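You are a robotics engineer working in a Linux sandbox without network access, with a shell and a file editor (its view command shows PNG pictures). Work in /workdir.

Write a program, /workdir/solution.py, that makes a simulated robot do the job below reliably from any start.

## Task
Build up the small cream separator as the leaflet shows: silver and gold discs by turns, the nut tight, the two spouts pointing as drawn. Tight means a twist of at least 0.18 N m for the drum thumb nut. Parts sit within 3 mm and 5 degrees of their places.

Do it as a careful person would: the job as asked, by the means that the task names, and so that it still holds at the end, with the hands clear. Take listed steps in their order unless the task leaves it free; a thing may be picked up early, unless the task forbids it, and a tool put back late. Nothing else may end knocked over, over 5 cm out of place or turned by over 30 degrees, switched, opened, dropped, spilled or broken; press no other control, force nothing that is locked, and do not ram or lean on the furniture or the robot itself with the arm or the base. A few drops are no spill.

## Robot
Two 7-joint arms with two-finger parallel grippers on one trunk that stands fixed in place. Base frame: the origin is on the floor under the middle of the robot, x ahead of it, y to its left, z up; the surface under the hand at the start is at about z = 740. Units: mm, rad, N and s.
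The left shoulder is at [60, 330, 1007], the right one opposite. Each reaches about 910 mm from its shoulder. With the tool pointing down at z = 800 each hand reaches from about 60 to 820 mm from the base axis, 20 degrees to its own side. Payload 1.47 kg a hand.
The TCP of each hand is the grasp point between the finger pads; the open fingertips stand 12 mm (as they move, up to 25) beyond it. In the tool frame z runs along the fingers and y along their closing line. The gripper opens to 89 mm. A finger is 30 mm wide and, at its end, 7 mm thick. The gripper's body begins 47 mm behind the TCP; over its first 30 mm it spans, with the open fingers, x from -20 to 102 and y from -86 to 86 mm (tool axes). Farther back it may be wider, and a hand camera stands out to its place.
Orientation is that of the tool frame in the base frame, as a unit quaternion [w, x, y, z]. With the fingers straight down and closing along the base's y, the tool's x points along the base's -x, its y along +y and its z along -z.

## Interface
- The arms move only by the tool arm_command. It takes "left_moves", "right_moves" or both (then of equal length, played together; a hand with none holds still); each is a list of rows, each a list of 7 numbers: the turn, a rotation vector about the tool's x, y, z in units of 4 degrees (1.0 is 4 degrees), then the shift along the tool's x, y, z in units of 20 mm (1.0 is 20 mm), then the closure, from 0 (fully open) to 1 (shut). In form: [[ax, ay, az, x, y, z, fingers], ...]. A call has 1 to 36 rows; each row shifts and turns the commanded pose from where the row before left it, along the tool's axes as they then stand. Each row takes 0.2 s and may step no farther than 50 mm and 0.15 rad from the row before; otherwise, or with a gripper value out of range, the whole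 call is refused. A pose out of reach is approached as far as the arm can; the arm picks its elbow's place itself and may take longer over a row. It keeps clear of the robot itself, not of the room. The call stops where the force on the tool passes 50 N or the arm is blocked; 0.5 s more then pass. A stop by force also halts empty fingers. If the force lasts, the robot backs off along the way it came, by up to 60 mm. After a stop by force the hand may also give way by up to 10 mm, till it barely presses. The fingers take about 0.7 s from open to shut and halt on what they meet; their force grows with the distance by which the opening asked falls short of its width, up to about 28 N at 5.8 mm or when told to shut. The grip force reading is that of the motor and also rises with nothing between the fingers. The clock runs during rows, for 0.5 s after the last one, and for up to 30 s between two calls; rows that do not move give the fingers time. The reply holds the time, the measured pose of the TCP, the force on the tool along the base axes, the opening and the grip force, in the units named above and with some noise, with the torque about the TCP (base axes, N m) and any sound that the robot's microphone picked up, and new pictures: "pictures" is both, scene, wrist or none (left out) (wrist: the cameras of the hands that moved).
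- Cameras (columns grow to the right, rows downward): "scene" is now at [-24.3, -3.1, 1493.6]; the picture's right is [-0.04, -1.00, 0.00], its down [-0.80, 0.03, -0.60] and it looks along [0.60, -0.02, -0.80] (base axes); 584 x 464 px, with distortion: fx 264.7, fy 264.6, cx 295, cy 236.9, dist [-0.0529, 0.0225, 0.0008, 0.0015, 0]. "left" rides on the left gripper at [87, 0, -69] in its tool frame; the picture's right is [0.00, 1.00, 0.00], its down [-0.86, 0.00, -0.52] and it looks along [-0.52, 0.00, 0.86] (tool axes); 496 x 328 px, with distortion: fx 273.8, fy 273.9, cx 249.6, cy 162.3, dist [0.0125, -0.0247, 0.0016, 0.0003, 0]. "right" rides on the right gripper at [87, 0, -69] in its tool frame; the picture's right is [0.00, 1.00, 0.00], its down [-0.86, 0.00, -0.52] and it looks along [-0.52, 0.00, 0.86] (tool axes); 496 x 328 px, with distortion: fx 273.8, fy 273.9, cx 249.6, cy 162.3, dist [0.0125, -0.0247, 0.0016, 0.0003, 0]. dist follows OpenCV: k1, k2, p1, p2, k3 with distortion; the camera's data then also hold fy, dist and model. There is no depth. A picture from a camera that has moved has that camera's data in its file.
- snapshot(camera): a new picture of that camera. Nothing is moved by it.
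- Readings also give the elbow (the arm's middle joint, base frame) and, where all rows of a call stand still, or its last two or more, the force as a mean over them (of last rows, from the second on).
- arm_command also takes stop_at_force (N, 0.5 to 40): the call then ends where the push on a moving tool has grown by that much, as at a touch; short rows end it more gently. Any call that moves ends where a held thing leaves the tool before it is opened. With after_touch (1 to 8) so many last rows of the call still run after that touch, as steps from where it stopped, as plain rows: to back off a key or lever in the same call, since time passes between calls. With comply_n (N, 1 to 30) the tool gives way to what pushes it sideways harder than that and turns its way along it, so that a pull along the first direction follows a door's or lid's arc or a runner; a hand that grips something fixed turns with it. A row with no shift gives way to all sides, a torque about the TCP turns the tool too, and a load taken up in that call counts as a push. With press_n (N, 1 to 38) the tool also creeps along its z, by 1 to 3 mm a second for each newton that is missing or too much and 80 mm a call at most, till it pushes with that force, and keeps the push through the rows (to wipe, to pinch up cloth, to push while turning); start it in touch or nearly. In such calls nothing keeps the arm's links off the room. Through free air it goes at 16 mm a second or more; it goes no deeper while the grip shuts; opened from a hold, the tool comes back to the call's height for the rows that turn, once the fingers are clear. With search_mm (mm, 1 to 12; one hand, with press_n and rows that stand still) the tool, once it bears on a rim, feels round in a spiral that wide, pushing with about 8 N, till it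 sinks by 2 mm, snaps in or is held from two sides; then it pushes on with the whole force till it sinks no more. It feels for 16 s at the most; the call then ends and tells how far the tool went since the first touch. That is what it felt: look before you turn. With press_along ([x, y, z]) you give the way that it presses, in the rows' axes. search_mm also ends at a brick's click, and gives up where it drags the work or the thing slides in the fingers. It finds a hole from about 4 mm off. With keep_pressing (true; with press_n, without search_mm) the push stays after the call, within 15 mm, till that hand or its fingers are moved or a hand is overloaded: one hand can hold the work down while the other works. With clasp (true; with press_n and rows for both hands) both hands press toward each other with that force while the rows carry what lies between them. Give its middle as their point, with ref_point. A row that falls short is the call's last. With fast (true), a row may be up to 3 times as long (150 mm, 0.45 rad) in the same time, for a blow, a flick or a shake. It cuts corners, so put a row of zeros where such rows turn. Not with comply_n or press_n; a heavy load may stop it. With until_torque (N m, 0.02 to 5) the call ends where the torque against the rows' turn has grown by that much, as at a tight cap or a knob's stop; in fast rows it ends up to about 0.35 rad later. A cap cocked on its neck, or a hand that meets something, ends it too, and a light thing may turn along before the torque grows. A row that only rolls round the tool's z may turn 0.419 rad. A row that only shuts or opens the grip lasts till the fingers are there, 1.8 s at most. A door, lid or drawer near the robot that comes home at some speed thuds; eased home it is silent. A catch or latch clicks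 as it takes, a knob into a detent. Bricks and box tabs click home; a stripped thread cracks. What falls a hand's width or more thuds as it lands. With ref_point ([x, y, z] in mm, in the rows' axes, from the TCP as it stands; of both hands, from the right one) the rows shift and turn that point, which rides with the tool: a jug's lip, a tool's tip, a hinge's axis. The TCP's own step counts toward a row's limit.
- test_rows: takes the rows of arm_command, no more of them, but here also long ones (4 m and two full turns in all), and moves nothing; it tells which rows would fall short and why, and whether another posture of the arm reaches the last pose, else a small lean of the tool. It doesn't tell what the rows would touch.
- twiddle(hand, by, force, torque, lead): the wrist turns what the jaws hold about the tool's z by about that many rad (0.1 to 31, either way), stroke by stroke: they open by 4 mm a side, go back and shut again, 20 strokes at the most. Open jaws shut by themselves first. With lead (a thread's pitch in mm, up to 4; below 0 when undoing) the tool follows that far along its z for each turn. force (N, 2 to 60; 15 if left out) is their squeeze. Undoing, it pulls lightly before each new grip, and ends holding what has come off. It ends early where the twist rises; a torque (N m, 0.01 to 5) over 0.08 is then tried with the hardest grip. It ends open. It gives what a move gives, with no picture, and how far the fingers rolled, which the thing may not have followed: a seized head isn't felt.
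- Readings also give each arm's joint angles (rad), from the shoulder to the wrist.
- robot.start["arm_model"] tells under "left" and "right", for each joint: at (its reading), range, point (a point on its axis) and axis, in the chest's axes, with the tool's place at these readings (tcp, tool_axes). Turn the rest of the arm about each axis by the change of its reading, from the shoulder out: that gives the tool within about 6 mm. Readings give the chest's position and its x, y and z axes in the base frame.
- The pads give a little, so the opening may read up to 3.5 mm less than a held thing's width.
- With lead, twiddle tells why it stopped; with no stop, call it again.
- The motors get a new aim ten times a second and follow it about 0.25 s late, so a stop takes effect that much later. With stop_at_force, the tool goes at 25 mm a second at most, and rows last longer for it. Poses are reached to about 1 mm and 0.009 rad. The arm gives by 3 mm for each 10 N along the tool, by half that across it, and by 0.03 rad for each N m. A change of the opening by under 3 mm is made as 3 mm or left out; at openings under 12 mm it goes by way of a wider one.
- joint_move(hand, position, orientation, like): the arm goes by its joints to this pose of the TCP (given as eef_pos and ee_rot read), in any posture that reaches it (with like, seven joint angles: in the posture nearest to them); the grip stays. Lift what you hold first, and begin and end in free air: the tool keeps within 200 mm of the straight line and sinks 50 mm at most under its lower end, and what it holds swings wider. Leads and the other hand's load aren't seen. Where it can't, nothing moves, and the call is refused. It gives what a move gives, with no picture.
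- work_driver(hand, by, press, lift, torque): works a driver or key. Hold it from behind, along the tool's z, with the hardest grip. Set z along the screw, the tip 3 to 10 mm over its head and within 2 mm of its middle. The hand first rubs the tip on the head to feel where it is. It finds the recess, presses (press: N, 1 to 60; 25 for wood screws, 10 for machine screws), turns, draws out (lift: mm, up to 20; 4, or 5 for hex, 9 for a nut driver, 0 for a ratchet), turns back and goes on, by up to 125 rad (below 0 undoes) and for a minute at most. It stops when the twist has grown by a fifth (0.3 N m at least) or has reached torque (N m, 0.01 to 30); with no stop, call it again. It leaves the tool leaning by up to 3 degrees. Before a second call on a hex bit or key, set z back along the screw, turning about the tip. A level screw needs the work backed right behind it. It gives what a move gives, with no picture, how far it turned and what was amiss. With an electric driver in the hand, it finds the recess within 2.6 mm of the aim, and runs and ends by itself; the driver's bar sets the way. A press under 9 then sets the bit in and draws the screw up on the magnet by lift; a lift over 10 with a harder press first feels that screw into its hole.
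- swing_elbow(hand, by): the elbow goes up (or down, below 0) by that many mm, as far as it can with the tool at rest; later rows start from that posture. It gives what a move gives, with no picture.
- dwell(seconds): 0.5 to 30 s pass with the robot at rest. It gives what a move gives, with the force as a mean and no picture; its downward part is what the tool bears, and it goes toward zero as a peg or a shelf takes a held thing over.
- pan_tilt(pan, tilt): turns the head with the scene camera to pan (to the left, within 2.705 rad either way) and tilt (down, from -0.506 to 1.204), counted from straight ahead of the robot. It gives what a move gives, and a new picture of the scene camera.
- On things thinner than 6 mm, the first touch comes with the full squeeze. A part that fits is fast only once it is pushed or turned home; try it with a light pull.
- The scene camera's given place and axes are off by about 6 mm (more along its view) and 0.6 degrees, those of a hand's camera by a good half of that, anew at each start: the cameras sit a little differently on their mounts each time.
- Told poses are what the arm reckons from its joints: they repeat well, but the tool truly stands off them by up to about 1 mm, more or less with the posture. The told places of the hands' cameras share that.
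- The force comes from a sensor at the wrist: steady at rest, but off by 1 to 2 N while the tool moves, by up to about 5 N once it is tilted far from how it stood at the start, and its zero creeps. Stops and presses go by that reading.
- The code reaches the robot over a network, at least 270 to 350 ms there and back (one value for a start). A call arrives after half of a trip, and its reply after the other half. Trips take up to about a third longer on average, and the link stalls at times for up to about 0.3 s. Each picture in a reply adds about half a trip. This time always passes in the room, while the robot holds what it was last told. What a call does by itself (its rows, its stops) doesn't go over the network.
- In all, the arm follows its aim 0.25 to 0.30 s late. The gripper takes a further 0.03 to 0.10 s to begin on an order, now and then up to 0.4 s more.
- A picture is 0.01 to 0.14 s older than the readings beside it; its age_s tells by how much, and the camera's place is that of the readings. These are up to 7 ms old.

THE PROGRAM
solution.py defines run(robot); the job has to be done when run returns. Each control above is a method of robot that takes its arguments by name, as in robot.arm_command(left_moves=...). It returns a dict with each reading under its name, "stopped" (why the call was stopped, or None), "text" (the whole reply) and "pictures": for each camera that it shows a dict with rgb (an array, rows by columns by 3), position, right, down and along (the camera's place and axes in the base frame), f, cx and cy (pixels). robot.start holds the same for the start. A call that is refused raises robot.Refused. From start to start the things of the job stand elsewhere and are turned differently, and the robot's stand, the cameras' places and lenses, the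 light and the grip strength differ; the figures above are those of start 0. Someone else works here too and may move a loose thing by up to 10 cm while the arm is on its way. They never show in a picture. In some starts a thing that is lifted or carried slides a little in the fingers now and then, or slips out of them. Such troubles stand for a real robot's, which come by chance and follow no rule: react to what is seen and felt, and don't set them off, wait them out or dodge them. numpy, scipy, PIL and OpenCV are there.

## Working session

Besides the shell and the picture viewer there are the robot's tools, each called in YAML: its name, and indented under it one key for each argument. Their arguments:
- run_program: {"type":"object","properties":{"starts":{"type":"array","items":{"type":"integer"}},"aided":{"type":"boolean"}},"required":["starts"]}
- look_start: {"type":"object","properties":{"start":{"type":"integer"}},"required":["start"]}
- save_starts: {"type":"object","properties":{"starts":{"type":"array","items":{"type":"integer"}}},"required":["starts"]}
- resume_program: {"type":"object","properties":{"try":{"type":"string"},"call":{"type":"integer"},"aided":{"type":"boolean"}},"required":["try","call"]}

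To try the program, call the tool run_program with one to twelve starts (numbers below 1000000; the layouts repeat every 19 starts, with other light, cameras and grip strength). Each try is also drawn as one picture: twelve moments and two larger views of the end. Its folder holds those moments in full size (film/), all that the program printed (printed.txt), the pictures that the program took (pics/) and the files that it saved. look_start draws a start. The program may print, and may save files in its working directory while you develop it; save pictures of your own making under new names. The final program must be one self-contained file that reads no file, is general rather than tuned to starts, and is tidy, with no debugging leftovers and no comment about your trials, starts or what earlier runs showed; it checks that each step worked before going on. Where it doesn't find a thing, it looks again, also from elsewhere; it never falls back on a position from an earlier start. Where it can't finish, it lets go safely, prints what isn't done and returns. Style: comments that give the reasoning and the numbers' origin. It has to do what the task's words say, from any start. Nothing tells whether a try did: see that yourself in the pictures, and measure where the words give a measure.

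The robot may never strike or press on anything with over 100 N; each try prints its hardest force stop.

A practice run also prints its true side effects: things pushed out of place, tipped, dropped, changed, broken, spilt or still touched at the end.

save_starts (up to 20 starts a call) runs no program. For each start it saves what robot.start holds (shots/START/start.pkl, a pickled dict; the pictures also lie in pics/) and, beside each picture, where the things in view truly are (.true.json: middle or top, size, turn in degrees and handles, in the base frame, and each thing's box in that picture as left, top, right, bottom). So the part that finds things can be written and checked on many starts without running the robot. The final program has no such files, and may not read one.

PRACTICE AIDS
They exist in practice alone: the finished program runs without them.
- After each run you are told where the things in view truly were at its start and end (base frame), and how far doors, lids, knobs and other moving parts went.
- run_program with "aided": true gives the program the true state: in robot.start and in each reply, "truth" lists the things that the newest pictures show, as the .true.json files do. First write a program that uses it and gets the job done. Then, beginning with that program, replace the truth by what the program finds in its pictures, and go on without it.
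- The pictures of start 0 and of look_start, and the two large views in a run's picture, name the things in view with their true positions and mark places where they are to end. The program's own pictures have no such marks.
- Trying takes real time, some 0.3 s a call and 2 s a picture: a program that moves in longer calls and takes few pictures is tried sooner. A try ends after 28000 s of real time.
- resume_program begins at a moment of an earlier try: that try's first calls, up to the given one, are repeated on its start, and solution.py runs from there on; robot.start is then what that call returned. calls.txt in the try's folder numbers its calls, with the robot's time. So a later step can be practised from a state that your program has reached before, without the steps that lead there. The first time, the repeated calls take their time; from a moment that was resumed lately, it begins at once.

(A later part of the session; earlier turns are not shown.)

```bash
cd /workdir/dev; cat p3_room.py
```

```text
def apart(middles, radii, cylinders):
    """For each pose (first axis), the least distance between its balls and upright cylinders."""
    beside = np.hypot(middles[..., 0, None] - cylinders[:, 0], middles[..., 1, None] - cylinders[:, 1]) - cylinders[:, 2]
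    above = middles[..., 2, None] - cylinders[:, 3]
    distance = np.where((beside > 0) & (above > 0), np.hypot(beside, above), np.maximum(beside, above))
    return (distance.min(2) - radii).min(1)


class Room:
    """What stands on the table, and the ways past it."""

    def __init__(self, hands):
        self.hands = hands
        self.stack, self.loose, self.pegs = [], [], []
        self.leaflet = self.latest = None

    def cylinders(self, without=()):
        """Everything but these bodies.

        A missing part may stand anywhere, so the table then counts as full to the
        tank's height, and the stack as bearing the part that was last brought to it.
        """
        bodies = self.stack + self.loose
        lacking = len(bodies) + sum(hand.load is not None for hand in self.hands) <= len(STEPS)
        bodies += [self.latest] if lacking and self.latest else []
        found = [footprint(body) for body in bodies if body not in without]
        found += [[(*peg[:2], 7, TABLE + 41), (*peg[:2], 56, BOARD)] for peg in self.pegs
                  if not any(np.linalg.norm(body.foot - peg) < 8 for body in without)]
        return np.vstack(found + [(600, 0, 2000, TABLE + 112 if lacking else 0)])

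    def off_axis(self, point):
        return np.linalg.norm(point[:2] - self.stack[0].foot[:2])

    def off_leaflet(self, points):
        """From these points to the leaning sheet or what is behind it, less 25 mm for the head camera's error."""
        middle, angle = self.leaflet
        back, along, up = np.moveaxis((points - middle) @ np.array([toward(angle), toward(angle + 90), UP]).T, -1, 0)
        return np.linalg.norm(np.maximum([0.454 * up - 0.891 * back, abs(along) - 210, up - 265], 0), axis=0) - 25

    def clearance(self, hand, poses, gap, near=(), load=None):
        """The least distance from the hand to anything, for each pose. The fingers may be at the bodies `near`."""
        middles, radii = hand.balls(poses, gap)
        body, fingers = slice(FINGER_BALLS, None), slice(FINGER_BALLS)
        others = everything = self.cylinders([one for one in near if one.tip_angle() > 20])
        if near:
            # What the last of them lies on is no more in the fingers' way than the table is.
            others = self.cylinders(near)
            others[others[:, 3] < near[-1].lowest() + 2.5, 3] = 0
        distances = [apart(middles[:, body], radii[body], everything) + 5,
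                     (middles[:, body, 2] - radii[body]).min(1) - TABLE,
                     apart(middles[:, fingers], radii[fingers], others),
                     (self.off_leaflet(middles) - radii).min(1)]
        if not near:
            distances.append((middles[:, fingers, 2] - radii[fingers]).min(1) - TABLE)
        if load is not None:
            feet = poses[:, :3] + tool_axes(poses) @ load.foot
            distances += [apart(feet[:, None], 0, others + [0, 0, load.shape.radius, 0]),
                          self.off_leaflet(feet) - load.shape.radius]
            if load.kind in TROUGHS:
                trough = feet[:, None] + toward(load.yaw + poses[:, 3])[:, None] * np.array([70, 90, 110])[:, None]
                distances += [apart(trough + 18 * UP, 14, others), self.off_leaflet(trough).min(1) - 14]
        return np.minimum.reduce(distances)

    def free_pegs(self):
        return [peg for peg in self.pegs if all(np.linalg.norm(peg - body.foot) > 50 for body in self.loose)]

    def free_places(self, body, ground, room):
        """Places on the table with this much room round them, the nearest to a body first.

        Any point midway between two places where things have stood (`ground`) is sure to be on the table.
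        """
        middles = (np.array(ground)[:, None, :2] + np.array(ground)[:, :2]).reshape(-1, 2) / 2
        middles = np.unique(np.round(middles / 20) * 20, axis=0)
        middles = np.c_[middles, np.full(len(middles), TABLE)]
        free = np.minimum(apart(middles[:, None] - 100 * UP, 0, self.cylinders([body])[:-1]), self.off_leaflet(middles))
        return sorted(middles[free > room], key=lambda place: np.linalg.norm(place - body.foot))

    def low_ways(self, start, goal, load):
        """Ways for a held part that rise only beside the goal, the safest first.

        Should the part slip, a short fall on the bare table leaves it upright,
        while a fall on another part makes it tumble.
        """
        back, ways = bearing(start - goal), []
        others = self.cylinders()[:-1] + [0, 0, load.shape.radius, 0]
        for up, angle, beside, bend in product((0, 25, 60, 100), (0, 40, -40, 80, -80), (90, 135), (0, 80, -80, 160, -160)):
            first, high = raised(start, up), goal + np.r_[(load.shape.radius + beside) * toward(back + angle), 0, 0, 0]
            low = np.r_[high[:2], min(first[2], high[2]), high[3:]]
            ways.append([start, first, (first + low) / 2 + np.r_[bend * toward(back + 90), 0, 0, 0], low, high, goal])

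        def risk(way):
            feet = between(way, 15, 90)
            feet = feet[:, :3] + tool_axes(feet) @ load.foot
            over = apart((feet * [1, 1, 0])[:, None], 0, others) < 0
            return (0.3 + np.minimum(feet[:, 2] - TABLE, 90) / 90 + 3 * over).sum()

        return sorted(ways, key=risk)

    @staticmethod
    def short_ways(hand, start, goal):
        """Ways up, across and down, the shortest first."""
        rises, middle = (0, 30, 60, 100, 150, 210, 280), (start + goal) / 2
        inward = np.r_[-toward(hand.outward(middle)), 0, 0, 0]
        stops = [[]] + [[raised(middle, up) + back * inward] for up in (60, 160, 260) for back in (-90, 0, 110)]
        ways = [[start, raised(start, up), *stop, raised(goal, down), goal]
                for up, down, stop in product(rises, rises, stops)]
        return sorted(ways, key=lambda way: np.linalg.norm(np.diff(way, axis=0)[:, :3], axis=1).sum() + 20 * len(way))

    def route(self, hand, start, goal, gap, load=None):
        """The best way that is in reach and keeps 18 mm off everything, or at need 8 mm; or None."""
        ends = self.clearance(hand, np.array([start, goal]), gap, load=load)
        least = min(0, hand.slack(np.array([start, goal]), True).min() - 1)
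        tested = {}

        def free(a, b, margin):
            key = (a.tobytes(), b.tobytes(), margin)
            if key not in tested:
                poses = between([a, b], 20, 10)
                tested[key] = (hand.slack(poses, True).min() >= least
                               and self.clearance(hand, poses, gap, load=load).min() >= margin)
            return tested[key]

        ways = self.short_ways(hand, start, goal)
        if load is not None and self.off_axis(goal) < 80 < self.off_axis(start):
            ways = self.low_ways(start, goal, load) + ways
        for across in (18, 8):
            for way in ways:
                # Only a leg straight up or down may pass as near to things as its end does.
                margins = [min(ends[0] - 2, 0)] + [across] * (len(way) - 3)
                margins.append(min(ends[1] - 2, 0 if np.allclose(way[-2][:2], goal[:2]) else across))
                if all(free(a, b, margin) for a, b, margin in zip(way[:-1], way[1:], margins)):
                    return way[1:]
        return None


class Grip:
    """How a kind of part is held (mm, degrees).

    width: between the pads. spare: how much wider they come down. low: the
    lowest finger corner over the part's foot. depth: how far behind the
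    fingertips the part's axis crosses the pads. aside: from that axis to the
    TCP, for a wall that is pinched. lean: the most that the tool may lean.
    """

    def __init__(self, width, spare, low, depth, lean, aside=0.0):
        self.width, self.opening, self.low, self.depth = width, min(width + spare, OPEN), low, depth
        self.lean, self.aside = lean, aside

    def height(self, lean):
        """The height of the held point over the foot, and how far toward the pad's low corner it lies."""
        back, angle = -6 * np.clip(lean / 15, -1, 1), np.radians(abs(lean))
        return self.low + self.depth * np.cos(angle) + (15 - abs(back)) * np.sin(angle), back

    def poses(self, foot, headings, lean, side):
        height, back = self.height(lean)
        poses = np.zeros((len(headings), 6))
        poses[:, 3], poses[:, 4] = headings, lean
        poses[:, :3] = foot + height * UP - tool_axes(poses) @ [back, side * self.aside, finger_reach(self.width) - self.depth]
        return poses


DISC_GRIP = Grip(56, 18, -7, 5, 40)
GRIPS = {
    "base": Grip(14, 26, 44, 12, 48),
    "silver": DISC_GRIP,
    "gold": DISC_GRIP,
    "top": Grip(22.4, 24, 17.5, 6, 32),
    "hood": Grip(67.6, 21, 16, 8, 40),
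    "nut": Grip(26.4, 22, 3, 5, 40),
    "milk": Grip(5, 13, 24, 8, 32, 54.3),
    "cream": Grip(5, 13, 24, 8, 32, 54.3),
    "chamber": Grip(5, 13, 29, 8, 32, 54.3),
    "float": Grip(13.6, 22, 12.5, 6, 32),
    "tank": Grip(23.6, 30, 83, 10, 52),
}
FLAT_GRIP = Grip(56, 8, 0, 0.8, 0)
LEANS = (0, 8, 16, 24, 32, 40, 46, 52, -8, -16, -24)
LOOK_RISE = 65


def grip_for(body):
    return FLAT_GRIP if GRIPS[body.kind] is DISC_GRIP and body.foot[2] < PEG_SHOULDER - 4 else GRIPS[body.kind]


class Transfer:
    """One hand's way to take a part with a grip and to set it down at a target, over which it first rises by `lift`."""

    def __init__(self, hand, grip, body, pick, target, place, lift, cost):
        self.hand, self.grip, self.body, self.pick = hand, grip, body, pick
        self.target, self.place, self.lift, self.cost = target, place, lift, cost


def pose_costs(room, hand, poses, rise, gap, near, least):
    """How awkward it is to come down to each pose; infinite if it is out of reach or within `least` mm of a thing."""
    slack = np.minimum(hand.slack(poses), hand.slack(raised(poses, rise)))
    costs, good = np.full(len(poses), np.inf), slack > 3
    if good.any():
        clear = np.minimum.reduce([room.clearance(hand, raised(poses[good], up), gap, near) for up in (0, 30)])
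        costs[good] = np.where(clear > least, 0.08 * abs(poses[good, 3] - hand.outward(poses[good]))
                               + 0.04 * np.maximum(-hand.side * poses[good, 1], 0)
                               - 0.25 * np.minimum(slack[good], 35) - 2.0 * np.minimum(clear, 10), np.inf)
    return costs


def plan_transfer(room, hand, body, target, lift, upright, least):
    """This hand's ways to take a standing part to the place of `target`, the easiest for each lean.

    The tool keeps its lean, so the part stays upright. If the target has a yaw,
    the part has to end at it, give or take the turns after which it repeats.
    """
    grip = grip_for(body)
    stack = room.stack + [body] if room.off_axis(target.foot) < 20 else [target]
    source = room.stack + [body] if room.off_axis(body.foot) < 60 else [body]
    headings = hand.outward(body.foot) + np.arange(-140.0, 141, 10)
    ends, allowed = hand.outward(target.foot) + np.arange(-140.0, 141, 10), True
    if target.yaw is not None:
        turn = target.yaw - body.yaw
        ends += wrap(headings[0] + turn - ends[0], 10)
        allowed = abs(wrap(ends - headings[:, None] - turn, PERIODS[body.kind])) < 1
    leans = [lean for lean in LEANS if abs(lean) <= (0 if upright else grip.lean)]
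    for lean, side in product(leans, (-1, 1) if grip.aside else (0,)):
        picks, places = grip.poses(body.foot, headings, lean, side), grip.poses(target.foot, ends, lean, side)
        first = pose_costs(room, hand, picks, LOOK_RISE, grip.opening, source, least)
        # The camera should see the part past its neighbours.
        eyes = picks[:, :3] + tool_axes(picks) @ CAMERA
        sight = np.linspace(eyes, np.tile(body.at(body.shape.height), (len(eyes), 1)), 7, axis=1)
        first += 30 * (apart(sight, 6, room.cylinders(source)) < 0)
        if body.kind in TROUGHS:
            first[abs(wrap(headings + 90 * side - body.yaw)) < 40] = np.inf
        if np.isfinite(first).any():
            total = first[:, None] + pose_costs(room, hand, places, lift, grip.width + 12, stack, least)
            total = np.where(allowed, total + 0.02 * abs(ends - headings[:, None]) + max(0.6 * lean, -lean), np.inf)
            i, j = np.unravel_index(total.argmin(), total.shape)
            if np.isfinite(total[i, j]):
                yield Transfer(hand, grip, body, picks[i], target, places[j], lift, total[i, j])


class Pinch:
    """A grip across a part's widest circle, which lies `height` over its foot, for a part that lies anyhow."""

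    aside = 0.0

    def __init__(self, width, height):
        self.width, self.height, self.opening = width, height, min(width + 18, OPEN)

    def poses(self, body, headings, leans, twist):
        """Tool poses at these angles, then twisted about the part's axis; and how deep the pads take the circle.

        That is up to 8 mm, as far as the fingers' low corner stays 1.5 mm over the floor.
        """
        centre, angles = body.at(self.height), np.c_[np.zeros((len(leans), 3)), headings, leans, 0 * leans]
        axes = Rotation.from_rotvec(twist * body.axes[:, 2], degrees=True).as_matrix() @ tool_axes(angles)
        back = 6 * np.clip(axes[:, 2, 0] / -0.25, -1, 1)
        corner = abs(axes[:, 2, 0]) * (15 - abs(back)) + abs(axes[:, 2, 1]) * (self.opening / 2 + 7)
        depths = np.minimum((centre[2] - corner - body.lowest() - 1.5) / np.maximum(-axes[:, 2, 2], 0.01), 8)
        points = centre - np.einsum("nij,nj->ni", axes, np.c_[back, 0 * back, finger_reach(self.width) - depths])
        return np.array([pose_of(*one) for one in zip(points, axes, headings)]), depths


DISC_PINCH = Pinch(56, 0.75)
PINCHES = {"base": Pinch(67.6, 3.5), "silver": DISC_PINCH, "gold": DISC_PINCH, "top": Pinch(56.6, 0.75),
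           "hood": Pinch(67.6, 16), "nut": Pinch(26.4, 6.5), "float": Pinch(49.2, 5)}


def plan_righting(room, hand, body, places, least):
    """This hand's ways to swing a fallen part about its level diameter and to let it go nearly upright.

    From there it rocks onto its foot. Where the hand has no room for the swing,
    the part is just laid where the hand could lean over it by 60 degrees.
    """
    pinch, shape, axis = PINCHES[body.kind], body.shape, body.axes[:, 2]
    centre, leans = body.at(pinch.height), np.arange(-60.0, 81, 5)
    turns = np.arange(0.0, 360, 15) if abs(axis[2]) > 0.99 else bearing(axis) + np.array([0, 180])
    headings, tilts = np.array(list(product(hand.outward(centre) + wrap(turns - hand.outward(centre)), leans))).T
    near = room.stack + [body] if room.off_axis(centre) < 60 else [body]
    first, picks = np.full(len(tilts), np.inf), np.zeros((len(tilts), 6))
    for twist in (0,) if abs(axis[2]) > 0.99 else (0, 18, -18, 35, -35):
        poses, depths = pinch.poses(body, headings, tilts, twist)
        costs = pose_costs(room, hand, poses, LOOK_RISE, pinch.opening, near, least) + 4 * (8 - depths) + 0.3 * abs(twist)
        better = (costs < first) & (depths > 1.5)
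        first[better], picks[better] = costs[better], poses[better]
    if not np.isfinite(first).any():
        return
    # The release poses, by place, heading and lean: as low as leaves the hand 6 mm over the table.
    spots = np.array([(*place, hand.outward(place) + turn, lean, 0)
                      for place in places for turn in range(-180, 180, 15) for lean in leans])
    balls = hand_balls(pinch.opening)
    spots[:, 2] += 6 + (balls[:, 3] - tool_axes(spots)[:, 2] @ balls[:, :3].T).max(1)
    second = pose_costs(room, hand, spots, 60, pinch.opening, [Body(body.kind, places[0])], 4.0)
    second = second.reshape(len(places), -1, len(leans))
    spots, roomy = spots.reshape(*second.shape, 6), second[..., list(leans).index(60)]
    topples = np.degrees(np.arctan2(shape.radius, shape.height / 2))
    for index in np.nonzero(np.isfinite(first))[0]:
        pick, cost, tilt = picks[index], first[index], tilts[index]
        tip = np.degrees(np.arctan2(axis @ toward(headings[index]), axis[2]))
        over = (centre - pick[:3]) @ tool_axes(pick)
        for number, lean in enumerate(leans):
            costs, left = second[..., number], wrap(tip - lean + tilt)
            if lean == tilt and abs(left) > topples - 10:
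                costs = costs + 300 + (roomy if tip < 0 or abs(tip) > 170 else np.roll(roomy, 12, axis=1))
            elif abs(left) > (topples - 10 if pinch is DISC_PINCH else max(topples - 10, abs(tip) - 90)):
                continue
            place = spots[..., number, :].reshape(-1, 6)[costs.argmin()]
            hull = shape.hull - pinch.height * UP
            lowest = (hull[:, 2] * np.cos(np.radians(left)) + hull[:, 0] * np.sin(np.radians(left))).min()
            drop = max(place[2] + tool_axes(place)[2] @ over + lowest - TABLE, 0)
            total = cost + costs.min() + max(abs(left) - 12, 0.2 * abs(left)) + 0.8 * drop + 0.15 * (abs(tilt) + abs(lean))
            if np.isfinite(total):
                yield Transfer(hand, pinch, body, pick, Body(body.kind, np.r_[place[:2], TABLE]), place, 60, total)
```

```bash
cd /workdir/dev; cat p4_look.py
```

```text
# From 450 mm a hand's camera takes in 800 by 540 mm, so these views cover all that the arms can reach.
SURVEY = {"left": [(400, 280), (760, 270)], "right": [(420, -150), (460, -520), (720, -470), (760, -120)]}
TRIES = 6


class Lookout:
    """Moves the hands about, and keeps track of where things are."""

    def __init__(self, robot):
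        self.link = Link(robot)
        self.hands = [Hand(self.link, "left"), Hand(self.link, "right")]
        self.room = Room(self.hands)
        self.centres = {}
        self.hints, self.ground, self.fallen = [], [], False

    def travel(self, hand, goal, **options):
        way = self.room.route(hand, hand.aim, goal, max(hand.gap(), hand.opening), hand.load)
        if way is None:
            raise Trouble(f"there is no free way for the {hand.name} hand")
        hand.must_move(*way, **options)

    def park(self, hand):
        if np.linalg.norm(hand.aim[:3] - hand.home()[:3]) > 30:
            self.travel(hand, hand.home())
        if hand.wound_up():
            hand.unwind(hand.home())

    def go(self, hand, goal):
        """Move there past everything, once the other arm is out of the way, and take a picture."""
        self.park(self.hands[hand is self.hands[0]])
        self.travel(hand, goal, pictures="wrist")
        return hand.view()

    def look_at(self, hand, point, distance, lean=31, swing=0):
        """A picture of a point from the clear pose nearest to the wanted one; None if there is no such pose.

        At a lean of 31 degrees the camera looks straight down.
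        """
        choices = [(abs(tilt - lean) + 0.3 * abs(turn - swing) + 60 * abs(far - 1),
                    hand.sighting(point, far * distance, hand.outward(point) + turn, tilt))
                   for tilt in (0, 10, 20, 31, 40, 50) for turn in range(-120, 121, 20) for far in (0.85, 1, 1.2)]
        poses = np.array([pose for _, pose in sorted(choices, key=lambda choice: choice[0])])
        poses = poses[hand.slack(poses) > 5]
        if len(poses):
            poses = poses[self.room.clearance(hand, poses, max(hand.gap(), hand.opening)) > 22]
        if not len(poses):
            return None
        eyes, points = poses[:, :3] + tool_axes(poses) @ CAMERA, np.tile(point, (len(poses), 1))
        hidden = np.any([body.hides(points, eyes) for body in self.room.stack + self.room.loose], 0)
        return self.go(hand, poses[hidden.argmin()])

    def nearest_hand(self, point):
        return min(self.hands, key=lambda hand: np.linalg.norm(point - hand.shoulder))

    def find_stand(self):
        """Clear the head camera's view, and find the stand and the leaflet with it."""
        for hand in self.hands:
            hand.unwind(hand.home())
        TAG[0] = "scene"
        stand = None
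        for pan, tilt in ((-0.1, 0.92), (0.3, 0.85), (-0.5, 0.85), (0.0, 0.7), (0.1, 1.1)):
            view = View(self.link.call("pan_tilt", pan=pan, tilt=tilt)["pictures"]["scene"])
            stands = [body for body in detect(view, ["stand"]) if body.merit > 0.55]
            stand = stand or max(stands, key=lambda body: body.merit, default=None)
            self.room.leaflet = self.room.leaflet or find_leaflet(view)
            dbg("scene", stand and stand.foot, stand and stand.merit, self.room.leaflet)
            if stand and self.room.leaflet:
                self.room.stack = [stand]
                return
        raise Trouble("the stand and the leaflet were not found")

    def set_camera(self, hand):
        """Calibrate a hand's camera on the stand. Returns the views taken, the one from afar first."""
        TAG[0] = "cal"
        hand.opening = 0
        far = self.look_at(hand, self.room.stack[0].at(60), 400)
        if far is None:
            raise Trouble(f"the {hand.name} hand can't look at the stand")
        stand = Body("stand", locate(far, self.room.stack[0], grid(40, 1.5), STANDING).foot)
        views = [self.look_at(hand, stand.at(105), 180, lean, swing)
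                 for lean, swing in ((40, -60), (0, -80), (0, 0), (40, 0), (40, 60), (0, 80))]
        views = [view for view in views if view]
        mount, stand, quality = calibrate(views, stand) if len(views) > 3 else (None, None, 0)
        dbg("cal", hand.name, len(views), mount[:3], np.degrees(mount[3:]), stand.foot, quality)
        if quality < 0.55:
            raise Trouble(f"the {hand.name} camera could not be set by the stand")
        hand.mount = mount
        far.remount(mount)
        # Each arm keeps its own measure of the stand, which has that arm's errors in it.
        self.centres[hand] = self.room.stack[0].foot = stand.foot
        return [far, *views]

    def survey(self):
        """Calibrate both cameras, and find the crank and the parts."""
        wide, close = [], []
        for hand in self.hands[::-1]:
            views = self.set_camera(hand)
            close += views
            TAG[0] = "survey"
            wide += views[:1] + [self.look_at(hand, np.r_[spot, TABLE], 450) for spot in SURVEY[hand.name]]
        self.room.stack[0].yaw = crank_direction(close, self.room.stack[0])
        dbg("crank", self.room.stack[0].yaw)
        self.take_stock([view for view in wide if view])
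        self.search()

    def wanted(self):
        return [kind for kind, _ in STEPS[len(self.room.stack) - 1:]]

    def missing(self):
        kinds = self.wanted()
        for body in self.room.loose:
            kinds.remove(body.kind)
        return kinds

    def take_stock(self, views):
        """Add the missing parts that these pictures show: large ones first, and no two in one place."""
        found = []
        for view in views:
            for body in detect(view, [kind for kind in SHAPES if kind in self.missing()]):
                if body.kind in TROUGHS:
                    body.yaw = trough_direction(view, body)
                if body.kind not in TROUGHS or body.yaw is not None:
                    found.append(body)
        for body in sorted(found, key=lambda body: (list(SHAPES).index(body.kind), -body.merit)):
            if (body.merit > 0.62 and body.kind in self.missing()
                    and not any(overlap(body, other) for other in self.room.loose + self.room.stack[:1])):
                self.room.loose.append(body)
                dbg("  stock", body.kind, np.round(body.foot), body.merit)
                self.ground.append(body.foot)
                if body.foot[2] > TABLE + 10:
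                    self.room.pegs = [peg for peg in self.room.pegs if np.linalg.norm(peg - body.foot) > 40] + [body.foot]

    def lose(self, body):
        """A part is not where it was; it will be looked for round that place first."""
        self.room.loose.remove(body)
        self.hints.append(body.foot)

    def measure(self, hand, view, guess, floor):
        """A part that lies anyhow near a guess, by this picture and two more from other sides; or None."""
        TAG[0] = "measure"
        swing = view.tool[3] - hand.outward(guess.middle())
        views = [self.look_at(hand, guess.middle(), 280, 0, wrap(swing + turn)) for turn in (120, -120)]
        views = [view] + [other for other in views if other]
        body = triangulate(views, guess, floor, self.neighbours(guess))
        dbg("  measure", body.kind, body.middle(), "tip", body.tip_angle(), "low", body.lowest() - TABLE, body.merit)
        if len(views) < 2 or body.merit < 0.55 or body.lowest() < TABLE - 6:
            return None
        if any(np.linalg.norm(body.middle() - other.middle()) < 12 for other in self.room.loose + self.room.stack
               if other.shape is body.shape):
            return None
        rest = min((TABLE, BOARD, PEG_SHOULDER), key=lambda level: abs(level - body.lowest()))
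        if abs(rest - body.lowest()) < 4:
            body = Body(body.kind, body.foot, np.eye(3) if body.tip_angle() < 5 else body.axes)
            body.foot[2] += rest - body.lowest()
        if body.kind in TROUGHS:
            yaws = [yaw for view in views if (yaw := trough_direction(view, body)) is not None]
            body.yaw = yaws[0] if yaws else None
        return None if body.kind in TROUGHS and body.yaw is None else body

    def find_fallen(self, hand, view, tried):
        """Add a missing part that this picture shows in any attitude, on the table or in the stand's cup."""
        for kind in sorted(set(self.missing())):
            guesses = []
            for floor in (TABLE, CUP):
                points = [point for point in strays(view, kind, self.room.stack + self.room.loose, floor)
                          if (floor == TABLE or self.room.off_axis(point) < 60) and self.room.off_leaflet(point) > 0
                          and min(np.linalg.norm(point - place) for place in self.ground) < 300
                          and all(np.linalg.norm(point - place) > 25 for place in tried)]
                for point in points[:3]:
                    blockers = self.neighbours(Body(kind, point))
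                    guesses += [(guess, point, floor) for guess in tumbled(view, kind, point, floor, blockers)[:1]]
            dbg("  strays", kind, [(np.round(p).tolist(), round(float(g.merit), 2)) for g, p, f in guesses])
            for guess, point, floor in sorted(guesses, key=lambda guess: -guess[0].merit)[:2]:
                if guess.merit > 0.5:
                    tried.append(point)
                    body = self.measure(hand, view, guess, floor)
                    if body:
                        self.room.loose.append(body)
                        break

    def search(self):
        """Look until no part is missing: round the hinted places, then all over the table from new sides."""
        spots = [np.r_[x, y, TABLE] for y in (300, 30, -240, -510) for x in (380, 700)]
        looks = [(np.r_[hint[:2], TABLE], swing) for swing in (0, 80, -80) for hint in self.hints]
        tried = []
        for point, swing in looks + [(spot, swing) for swing in (60, -60) for spot in spots]:
            if not self.missing():
                break
            TAG[0] = "search"
            dbg("search", self.missing(), point, swing)
            hand = self.nearest_hand(point)
            hand.opening = 0
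            view = self.look_at(hand, point, 360, swing=swing)
            if view and self.fallen:
                self.find_fallen(hand, view, tried)
            elif view:
                self.take_stock([view])
        # What was not found standing may have fallen over.
        self.fallen = bool(self.missing())
        self.hints = self.hints[-3:] if self.fallen else []

    def neighbours(self, body):
        return [other for other in self.room.loose + self.room.stack
                if other is not body and np.linalg.norm(other.foot[:2] - body.foot[:2]) < 220]

    def confirm(self, view, body):
        """The body as this close picture shows it, within 8 mm of where it was."""
        blockers = self.neighbours(body)
        seen = locate(view, body, grid(8, 1), STANDING if body.tip_angle() < 1 else TIPPED, blockers,
                      pivot=body.shape.height / 2)
        dbg(TAG[0], body.kind, seen.foot - body.foot, seen.merit, colouring(view, seen, blockers))
        if seen.merit < 0.5 or colouring(view, seen, blockers) < 0.5:
            self.lose(body)
            raise Trouble(f"the {NAMES[body.kind]} is not where it was")
        return seen

    def check_neighbours(self, view, body):
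        """Someone may have moved a part that this picture should show, perhaps into the hand's way."""
        for other in self.neighbours(body):
            blockers = self.neighbours(other)
            if other in self.room.loose and visible_outline(view, other, blockers)[3] > 0.7:
                seen = locate(view, other, grid(8, 1), STANDING, blockers, tries=2)
                if seen.merit < 0.7: dbg("  neighbour", other.kind, seen.merit, colouring(view, seen, blockers))
                if seen.merit < 0.4:
                    self.lose(other)
                    raise Trouble(f"the {NAMES[other.kind]} is not where it was")

    def read_socket(self, base):
        """Look at the drum base from the side to learn how its socket is turned."""
        TAG[0] = "marks"
        for hand in sorted(self.hands, key=lambda hand: np.linalg.norm(base.foot - hand.shoulder)):
            for angle in (90, -90, 180, 0):
                view = self.look_at(hand, base.at(40) + 100 * toward(hand.outward(base.foot) + angle), 200, 20)
                if view is None or visible_outline(view, base, self.neighbours(base))[3] < 0.5:
                    continue
                yaw, plainness = socket_direction(view, self.confirm(view, base), self.neighbours(base))
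                dbg("marks", yaw, plainness)
                if plainness > 0.09:
                    base.yaw = yaw
                    return
        raise Trouble("the drum base's marks were not seen")
```

```bash
cd /workdir/dev; cat p5_job.py
```

```text
# 0.18 N m is asked; the rest allows for the wrist sensor's error.
TIGHT = 0.26
# The drum's square socket can turn this far (degrees) each way on the spindle.
SOCKET_PLAY = 8.0


def lies_over(body):
    """Whether a part is tipped too far for its usual grip. A disc is that already when its rim is off the floor."""
    return body.tip_angle() > (5 if grip_for(body) is FLAT_GRIP else 20)


def easiest(plans):
    return min((transfer for plan in plans for transfer in plan), key=lambda transfer: transfer.cost, default=None)


class Job(Lookout):
    """Builds the separator, one checked step after the other."""

    def __init__(self, robot):
        super().__init__(robot)
        self.bearer = None
        self.nut_tight = False

    def target(self, hand, kind, seat):
        stand = self.room.stack[0]
        yaw = stand.yaw + TROUGHS.get(kind, 0) if kind in PERIODS else None
        return Body(kind, self.centres.get(hand, stand.foot) + seat * UP, yaw=yaw)

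    def plan_to_stand(self, body, seat, least):
        """A disc is let go on the stem, just before the fingertips (7 mm below it) meet the stand or the disc under it."""
        target = self.target(None, body.kind, max(seat + 6, 120) if GRIPS[body.kind] is DISC_GRIP else seat)
        top = max(part.at(part.shape.height)[2] for part in self.room.stack)
        return easiest(plan_transfer(self.room, hand, body, target, max(top + 22 - target.foot[2], 30),
                                     body.kind == "nut", least) for hand in self.hands)

    def plan_to_table(self, body, seat, least):
        """A transfer to a free place from which the part can then be taken to the stand. A disc needs an empty peg."""
        index, room = self.room.loose.index(body), 30 + (125 if body.kind in TROUGHS else body.shape.radius)
        places = self.room.free_pegs() if body.kind in ON_PEGS else self.room.free_places(body, self.ground, room)
        for place in places[:30]:
            transfer = easiest(plan_transfer(self.room, hand, body, Body(body.kind, place), 45, False, least)
                               for hand in self.hands)
            if transfer:
                yaw = None if body.yaw is None else body.yaw + transfer.place[3] - transfer.pick[3]
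                self.room.loose[index] = Body(body.kind, place, yaw=yaw)
                onward = self.plan_to_stand(self.room.loose[index], seat, 5.0)
                self.room.loose[index] = body
                if onward:
                    return transfer
        return None

    def plan_upright(self, body, least):
        """A way to stand a fallen part up, at one of the nearest free places that lie well apart."""
        places = []
        for place in self.room.free_places(body, self.ground, body.shape.radius + 40):
            if len(places) < 16 and all(np.linalg.norm(place - other) > 70 for other in places):
                places.append(place)
        if not places or body.kind not in PINCHES:
            return None
        return easiest(plan_righting(self.room, hand, body, places, least) for hand in self.hands)

    def plan(self, kind, seat):
        """The next transfer for this step. The hand's balls are a few mm oversize, which a last try makes use of."""
        bodies = [body for body in self.room.loose if body.kind == kind]
        if not bodies:
            raise Trouble(f"the {NAMES[kind]} was not found")
        # A part that has fallen is seen to first, while it is fresh in mind where it lies.
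        fallen = [body for body in bodies if lies_over(body)]
        if kind == "base" and not fallen and bodies[0].yaw is None:
            self.read_socket(bodies[0])
        for least in (1.0, -6.0):
            if fallen and (transfer := self.plan_upright(fallen[0], least)):
                return transfer
            for planner in (self.plan_to_stand, self.plan_to_table):
                transfers = [transfer for body in bodies if body not in fallen and (transfer := planner(body, seat, least))]
                if transfers:
                    return min(transfers, key=lambda transfer: transfer.cost)
        self.lose(bodies[0])
        self.fallen = True
        raise Trouble(f"no hand can take the {NAMES[kind]}")

    def grasp(self, transfer):
        """Look at the part from just above, come down round it and shut the fingers."""
        hand, body, grip = transfer.hand, transfer.body, transfer.grip
        dbg("=====", body.kind, hand.name, transfer.pick, transfer.place, transfer.cost)
        if hand.wound_up():
            dbg("unwind", np.degrees(hand.read("joint angles")), hand.read("elbow"))
            self.park(hand)
        TAG[0] = "look"
        hand.opening = grip.opening
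        view = self.go(hand, raised(transfer.pick, LOOK_RISE))
        planned, seen = body.foot.copy(), self.confirm(view, body)
        self.check_neighbours(view, body)
        self.follow_trough(view, seen)
        if isinstance(grip, Pinch):
            body.foot += (seen.middle() - body.middle()) * [1, 1, 0]
            pose, axis = transfer.pick.copy(), UP
            pose[:3] += body.foot - planned
        else:
            body.foot, body.axes, body.yaw = np.r_[seen.foot[:2], planned[2]], seen.axes, seen.yaw
            axis = seen.axes[:, 2]
            tip = Rotation.align_vectors([axis], [UP])[0].as_matrix()
            pose = pose_of(body.foot + tip @ (transfer.pick[:3] - planned), tip @ tool_axes(transfer.pick), transfer.pick[3])
        TAG[0] = "down"
        hand.must_move(pose + np.r_[(LOOK_RISE - 10) * axis, 0, 0, 0], settle=0)
        if not hand.move(raised(pose, 2 * (grip is FLAT_GRIP)), step=4, stop_at_force=7, pictures="wrist") and hand.aim[2] > pose[2] + 3:
            self.lose(body)
            raise Trouble(f"the fingers met something over the {NAMES[body.kind]}")
        if grip is FLAT_GRIP:
            hand.move(raised(pose, -5), step=1, stop_at_force=2.5, pictures="wrist")
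            dbg("touch", hand.aim[2] - pose[2], hand.pose()[2] - pose[2], hand.read("wrist_force"))
        # In the hand's shade colours fade, so only the edges tell whether the part is still there.
        view, blockers = hand.view(), self.neighbours(body)
        merit = locate(view, body, grid(3, 1), STANDING, blockers).merit
        dbg("down", merit, visible_outline(view, body, blockers)[3])
        if merit < 0.3 < visible_outline(view, body, blockers)[3]:
            self.lose(body)
            raise Trouble(f"the {NAMES[body.kind]} has gone from under the hand")
        # The full squeeze comes at 6 mm under the width; asking for less would only shoot a slipping part away.
        TAG[0] = "shut"
        hand.set_opening(grip.width - 8, pictures="wrist")
        dbg("gap", hand.gap(), hand.read("finger_force"), hand.read("wrist_force"))
        if abs(hand.gap() - grip.width) > (2.5 if grip.aside else 4.5):
            self.lose(body)
            raise Trouble(f"the {NAMES[body.kind]} is not between the fingers")
        # The part's height is still known here, so this picture tells its swell and where it sits in the hand.
        view = hand.view()
        seen = locate(view, body, grid(5, 1), (1, 1, 0.02, FIXED, FIXED, 0.3), blockers)
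        dbg("shut", seen.foot - body.foot, seen.merit, seen.swell)
        if body.kind in TROUGHS:
            # The wall has flats; settling on one, the pads swing the spout about themselves by up to 4 degrees.
            seen.yaw += wrap(bearing(seen.foot - view.tool[:3]) - bearing(body.foot - view.tool[:3]))
        hand.hold(seen if seen.merit > 0.45 else body, view.tool)
        hand.load.merit = max(seen.merit, 0.5)
        hand.transfer, transfer.pick = transfer, pose
        self.room.loose.remove(body)

    @staticmethod
    def follow_trough(view, body):
        """Update a spout's direction if the picture shows its trough plainly."""
        yaw = trough_direction(view, body) if body.kind in TROUGHS else None
        if yaw is not None: dbg("  trough", wrap(yaw - body.yaw))
        if yaw is not None and abs(wrap(yaw - body.yaw)) < 20:
            body.yaw = yaw

    def check_load(self, hand):
        """Find the held part anew in the hand's picture, judging by how well it matched when it was taken.

        A change under 1.4 mm and 2 degrees, or one that matches hardly better, is taken for noise.
        """
        name, view = NAMES[hand.load.kind], hand.view()
        if not hand.holding():
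            raise Trouble(f"the {name} slipped out of the fingers")
        expected, axes = hand.carried(view.tool), tool_axes(view.tool)
        pivot = (view.tool[:3] + (finger_reach(hand.gap()) - 6) * axes[:, 2] - expected.foot) @ expected.axes[:, 2]
        seen, usual, expected.merit = None, hand.load.merit, match(view, expected)
        # A slide along the line of sight hardly shows, so a far fit has to be clearly better than the near one.
        for reach, swing in ((1.5, 0), (10, 0), (10, 6), (10, -6), (10, 12), (10, -12), (10, 20), (10, -20)):
            guess = expected.shifted(np.r_[0, 0, 0, np.radians(swing) * axes[:, 1] @ expected.axes[:, :2]], pivot)
            shifts = grid(reach, min(reach / 3, 1)) @ axes[:, [0, 2, 1]].T
            found = locate(view, guess, shifts, (1, 1, 1, 0.04, 0.04, FIXED), pivot=pivot)
            seen = found if seen is None or found.merit > seen.merit + 0.08 else seen
            if seen.merit > 0.8 * usual:
                break
        slide, tipped = np.linalg.norm(seen.foot - expected.foot), np.linalg.norm(seen.axes[:, 2] - expected.axes[:, 2])
        dbg("held", (seen.foot - expected.foot) @ axes, "tip", np.degrees(tipped), seen.merit, expected.merit, usual, hand.gap())
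        if seen.merit < 0.45 * usual:
            raise Trouble(f"the {name} has shifted in the fingers")
        moved = seen.merit > max(0.6 * usual, expected.merit + 0.15) and (slide > 1.4 or np.degrees(tipped) > 2)
        body = seen if moved else expected
        self.follow_trough(view, body)
        hand.hold(body, view.tool)
        hand.load.merit = usual

    @staticmethod
    def placing(hand, target, heading):
        """The tool pose, near this heading, that stands the held part upright at the target."""
        if target.yaw is not None:
            heading += wrap(target.yaw - hand.load.yaw - heading, PERIODS[target.kind])
        pose = np.r_[0, 0, 0, heading, hand.aim[4:]]
        upright = Rotation.align_vectors([UP], [hand.carried(pose).axes[:, 2]])[0].as_matrix()
        pose = pose_of(pose[:3], upright @ tool_axes(pose), heading)
        pose[:3] = target.foot - hand.carried(pose).foot
        return pose

    @staticmethod
    def lower(hand, pose, beyond):
        """Go straight down to `beyond` mm under a pose, or until the part rests. Returns how far short of it that was.

        A stop comes 0.25 s late, which at 7.5 mm a second adds about 6 N.
        """
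        if hand.aim[2] > pose[2] + 16 and not hand.move(np.r_[hand.aim[:2], pose[2] + 15, hand.aim[3:]],
                                                        step=2.5, stop_at_force=4, settle=0):
            return hand.aim[2] - pose[2]
        hand.move(np.r_[hand.aim[:2], pose[2] - beyond, hand.aim[3:]], step=1.5, stop_at_force=4)
        return hand.pose()[2] - pose[2]

    def set_down(self, hand, target, heading, lift):
        """Bring the held part over the target and lower it; if it lands on a rim, look again and feel for the way in."""
        # The arm's height is good to 2 mm. A disc slides on by itself, and the nut waits on the thread's start.
        allowed = {"nut": 13.0, "silver": 12.0, "gold": 12.0}.get(target.kind, 3.5)
        beyond = 0 if GRIPS[target.kind] is DISC_GRIP else 4
        TAG[0] = "hover"
        self.go(hand, raised(self.placing(hand, target, heading), lift))
        for attempt in range(3):
            self.check_load(hand)
            TAG[0] = "place"
            hand.must_move(raised(self.placing(hand, target, heading), lift - 14), step=7, pictures="wrist")
            self.check_load(hand)
            pose = self.placing(hand, target, heading)
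            hand.must_move(raised(pose, lift - 16))
            short = self.lower(hand, pose, beyond)
            dbg("placed", short, hand.read("wrist_force"), hand.gap())
            if short > allowed and attempt > 0 and hand.holding():
                down = -tool_axes(hand.aim)[2]
                hand.command(np.array([hand.aim] * 3), press_n=8, search_mm=4, press_along=down.tolist())
                if target.shape.radius > 50 and hand.aim[2] < pose[2] + allowed:
                    # Each ring has 1.7 mm of play on the next, so the stack may have shifted; this brings it back.
                    hand.move(np.r_[pose[:2], hand.aim[2] + 1, pose[3:]], step=1, stop_at_force=12)
                short = self.lower(hand, pose, beyond)
                dbg("felt", short, hand.read("wrist_force"), hand.gap())
            if not hand.holding():
                raise Trouble(f"the {NAMES[target.kind]} slipped out of the fingers")
            if short <= allowed:
                return
            hand.must_move(np.r_[hand.aim[:2], pose[2] + lift, hand.aim[3:]], step=6, pictures="wrist")
        raise Trouble(f"the {NAMES[target.kind]} does not go down into its place")

    def lift(self, hand):
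        TAG[0] = "lift"
        hand.must_move(raised(hand.aim, 30), step=10, pictures="wrist")
        self.check_load(hand)

    @staticmethod
    def release(hand):
        """Open by 6 mm a side and rise until the fingertips are clear."""
        TAG[0] = "release"
        hand.load = None
        hand.set_opening(hand.gap() + 12)
        hand.must_move(raised(hand.aim, 40), step=10)

    def tighten(self, hand, target):
        """Run the nut down its 2 mm thread until the twist has twice risen to TIGHT with the nut on the hood."""
        TAG[0] = "nut"
        hand.load, grip, firm = None, GRIPS["nut"], 0
        for _ in range(10):
            reply = self.link.call("twiddle", hand=hand.name, by=10.0, force=15, torque=TIGHT, lead=2.0)
            hand.aim, hand.opening = hand.pose(), grip.width + 12
            view = hand.view()
            nut = locate(view, target, np.arange(-3.0, 14)[:, None] * UP, (0.3, 0.3, 3, 0.02, 0.02, 0.1))
            dbg("twiddle", reply["stopped"], reply["fingers rolled"], hand.aim, "nut", nut.foot - target.foot, nut.merit)
            if nut.merit < 0.5 or colouring(view, nut) < 0.5:
                raise Trouble("the nut has left the stem")
            resisted = "torque" in (reply["stopped"] or "")
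            if resisted and nut.foot[2] > target.foot[2] + 4.5:
                # A nut that binds this high has started askew: back it off by a turn.
                self.link.call("twiddle", hand=hand.name, by=-6.0, force=15, lead=-2.0)
                hand.aim, resisted = hand.pose(), False
            firm = firm + 1 if resisted else 0
            # The tool wanders by a few mm, so it is centred anew, high enough to follow 10 rad (3.2 mm) of thread.
            hand.must_move(grip.poses(target.foot + 2 * UP, hand.aim[3:4], 0, 0)[0], step=3)
            if firm == 2:
                # Tightening has driven the drum to the end of its play; bring it back square with the spindle.
                hand.set_opening(grip.width - 8)
                hand.move(hand.aim + [0, 0, 0, SOCKET_PLAY, 0, 0])
                self.nut_tight = True
                return
        raise Trouble("the nut does not come tight")

    def sits_right(self, view, target):
        """Whether a picture shows the part in its place, and the best fit of it there."""
        below = [body for body in self.room.stack if body is not target]
        rims = [body for body in below if body.shape.radius > 50]
        heights = np.arange(-12.0, 13)[:, None] * UP
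        if target.shape.radius > 50:
            guess = target
            seen = locate(view, guess, (grid(7, 1) + heights[:, None]).reshape(-1, 3), (1, 1, 2, 0.02, 0.02, 0.3))
        else:
            # A small part's size tells its distance poorly. Holding it to the axis of the rim round it does that.
            rim = Body(rims[-1].kind, np.r_[target.foot[:2], rims[-1].foot[2]])
            shift = locate(view, rim, grid(5, 1), STANDING, [target]).foot - rim.foot
            guess, play = target.shifted(np.r_[shift, 0, 0]), 0.3 if target.kind == "float" else 0.03
            stem = below[1:2] if target.kind in ON_PEGS else []
            seen = locate(view, guess, heights, (play, play, 3, 0.02, 0.02, 0.3), rims + stem)
        miss, shown = seen.foot - guess.foot, seen.merit > 0.55 and colouring(view, seen, rims) > 0.5
        dbg("check", target.kind, miss, "tip", seen.tip_angle(), seen.merit, colouring(view, seen, rims))
        right = shown and np.hypot(*miss[:2]) < 3 and miss[2] < (3 if target.shape.radius > 50 else 4.5) and seen.tip_angle() < 3.5
        if target.kind in TROUGHS:
            seen.yaw = trough_direction(view, seen)
            dbg("  trough", seen.yaw)
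            shown = shown and seen.yaw is not None
            right = right and shown and abs(wrap(seen.yaw - target.yaw)) < 3
        return right and (target.kind != "nut" or self.nut_tight), seen if shown else None

    def inspect(self, hand, kind, seat):
        """Whether the part sits in its place; it then joins the stack. Seen astray there, it is loose again."""
        TAG[0] = "check"
        target, astray = self.target(hand, kind, seat), []
        point = target.at(target.shape.height) + (45 * toward(target.yaw) if kind in TROUGHS else 0)
        for swing in (0, 80, -80):
            self.room.stack.append(target)
            try:
                view = self.look_at(hand, point, 190, 31 if kind in TROUGHS else 0, swing)
            finally:
                self.room.stack.pop()
            right, seen = self.sits_right(view, target) if view else (False, None)
            if right:
                self.room.stack.append(target)
                return True
            astray += [seen] if seen else []
        if astray:
            self.room.loose.append(max(astray, key=lambda body: body.merit))
        else:
            self.hints.append(target.foot)
            self.fallen = True
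        return False

    def install(self, kind, seat):
        """One step of the leaflet. After a trouble it goes on from what it finds."""
        bearer, self.bearer = self.bearer, None
        # A part that was let go over the stand may have come to rest in its place.
        if bearer and kind in self.missing() and self.inspect(bearer, kind, seat):
            return
        for _ in range(5):
            self.search()
            transfer = self.plan(kind, seat)
            self.grasp(transfer)
            if isinstance(transfer.grip, Pinch):
                self.stand_up(transfer)
            elif self.room.off_axis(transfer.target.foot) > 20:
                self.put_on_table(transfer)
            else:
                self.put_on_stand(transfer, seat)
                return
        raise Trouble(f"the {NAMES[kind]} does not come to stand where a hand can take it")

    def put_on_stand(self, transfer, seat):
        hand, kind = transfer.hand, transfer.body.kind
        target = self.target(hand, kind, transfer.target.foot[2] - self.room.stack[0].foot[2])
        threaded = kind == "nut" and self.room.off_axis(transfer.body.foot) < 4
        if not threaded:
            self.lift(hand)
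        self.bearer, self.room.latest = hand, Body(kind, target.foot + 15 * UP, yaw=target.yaw)
        if not threaded:
            self.set_down(hand, target, transfer.place[3], transfer.lift)
        if kind == "nut":
            self.tighten(hand, target)
        self.release(hand)
        right, self.bearer = self.inspect(hand, kind, seat), None
        if not right:
            raise Trouble(f"the {NAMES[kind]} does not sit right")

    def put_on_table(self, transfer):
        hand, target = transfer.hand, transfer.target
        self.lift(hand)
        self.set_down(hand, target, transfer.place[3], transfer.lift)
        body = hand.carried(hand.pose())
        self.room.loose.append(Body(body.kind, np.r_[body.foot[:2], target.foot[2]], yaw=body.yaw))
        self.release(hand)

    def stand_up(self, transfer):
        """Swing a pinched part over and lower it. Where it then comes to rest has to be seen."""
        hand = transfer.hand
        TAG[0] = "swing"
        hand.must_move(raised(hand.aim, transfer.lift), step=10, pictures="wrist")
        self.go(hand, raised(transfer.place, transfer.lift))
        self.lower(hand, transfer.place, 0)
        dbg("swung", hand.pose() - transfer.place, hand.gap(), hand.carried(hand.pose()).tip_angle())
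        self.hints, self.fallen = [transfer.target.foot], True
        self.release(hand)

    def let_go(self, hand):
        """Put a held part back where it came from, or failing that straight down, and open the fingers."""
        if hand.holding():
            pose = hand.transfer.pick
            if not isinstance(hand.transfer.grip, Pinch):
                pose = self.placing(hand, Body(hand.load.kind, hand.transfer.body.foot), pose[3])
            try:
                self.go(hand, raised(pose, 45))
            except Trouble:
                pose = raised(hand.aim, TABLE + 4 - hand.carried(hand.aim).lowest())
            self.lower(hand, pose, 2)
        self.hints.append(hand.aim[:3])
        self.fallen = True
        if self.room.off_axis(hand.aim) > 150:
            self.bearer = None
        self.release(hand)

    def recover(self):
        """Empty the hands, and take both home into an easy posture."""
        TAG[0] = "recover"
        for hand in self.hands if self.room.stack else []:
            try:
                if hand.load:
                    self.let_go(hand)
                elif np.linalg.norm(hand.aim[:3] - hand.home()[:3]) > 30:
                    self.release(hand)
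                self.park(hand)
                hand.unwind(hand.home())
            except Trouble as trouble:
                print(f"While clearing the hands: {trouble}.")

    def persist(self, action, *arguments):
        """Try an action until it works; whether it did."""
        for _ in range(TRIES):
            try:
                action(*arguments)
                return True
            except Trouble as trouble:
                dbg("TROUBLE", trouble)
                print(f"Trouble: {trouble}.")
                self.recover()
        return False


def run(robot):
    job = Job(robot)
    if job.persist(job.find_stand) and job.persist(job.survey):
        for kind, seat in STEPS:
            if not job.persist(job.install, kind, seat):
                break
        job.persist(lambda: [job.park(hand) for hand in job.hands])
    left = job.wanted() if job.room.stack else [kind for kind, _ in STEPS]
    print("Not done: " + ", ".join(NAMES[kind] for kind in left) + "." if left else "The separator is built up.")
```

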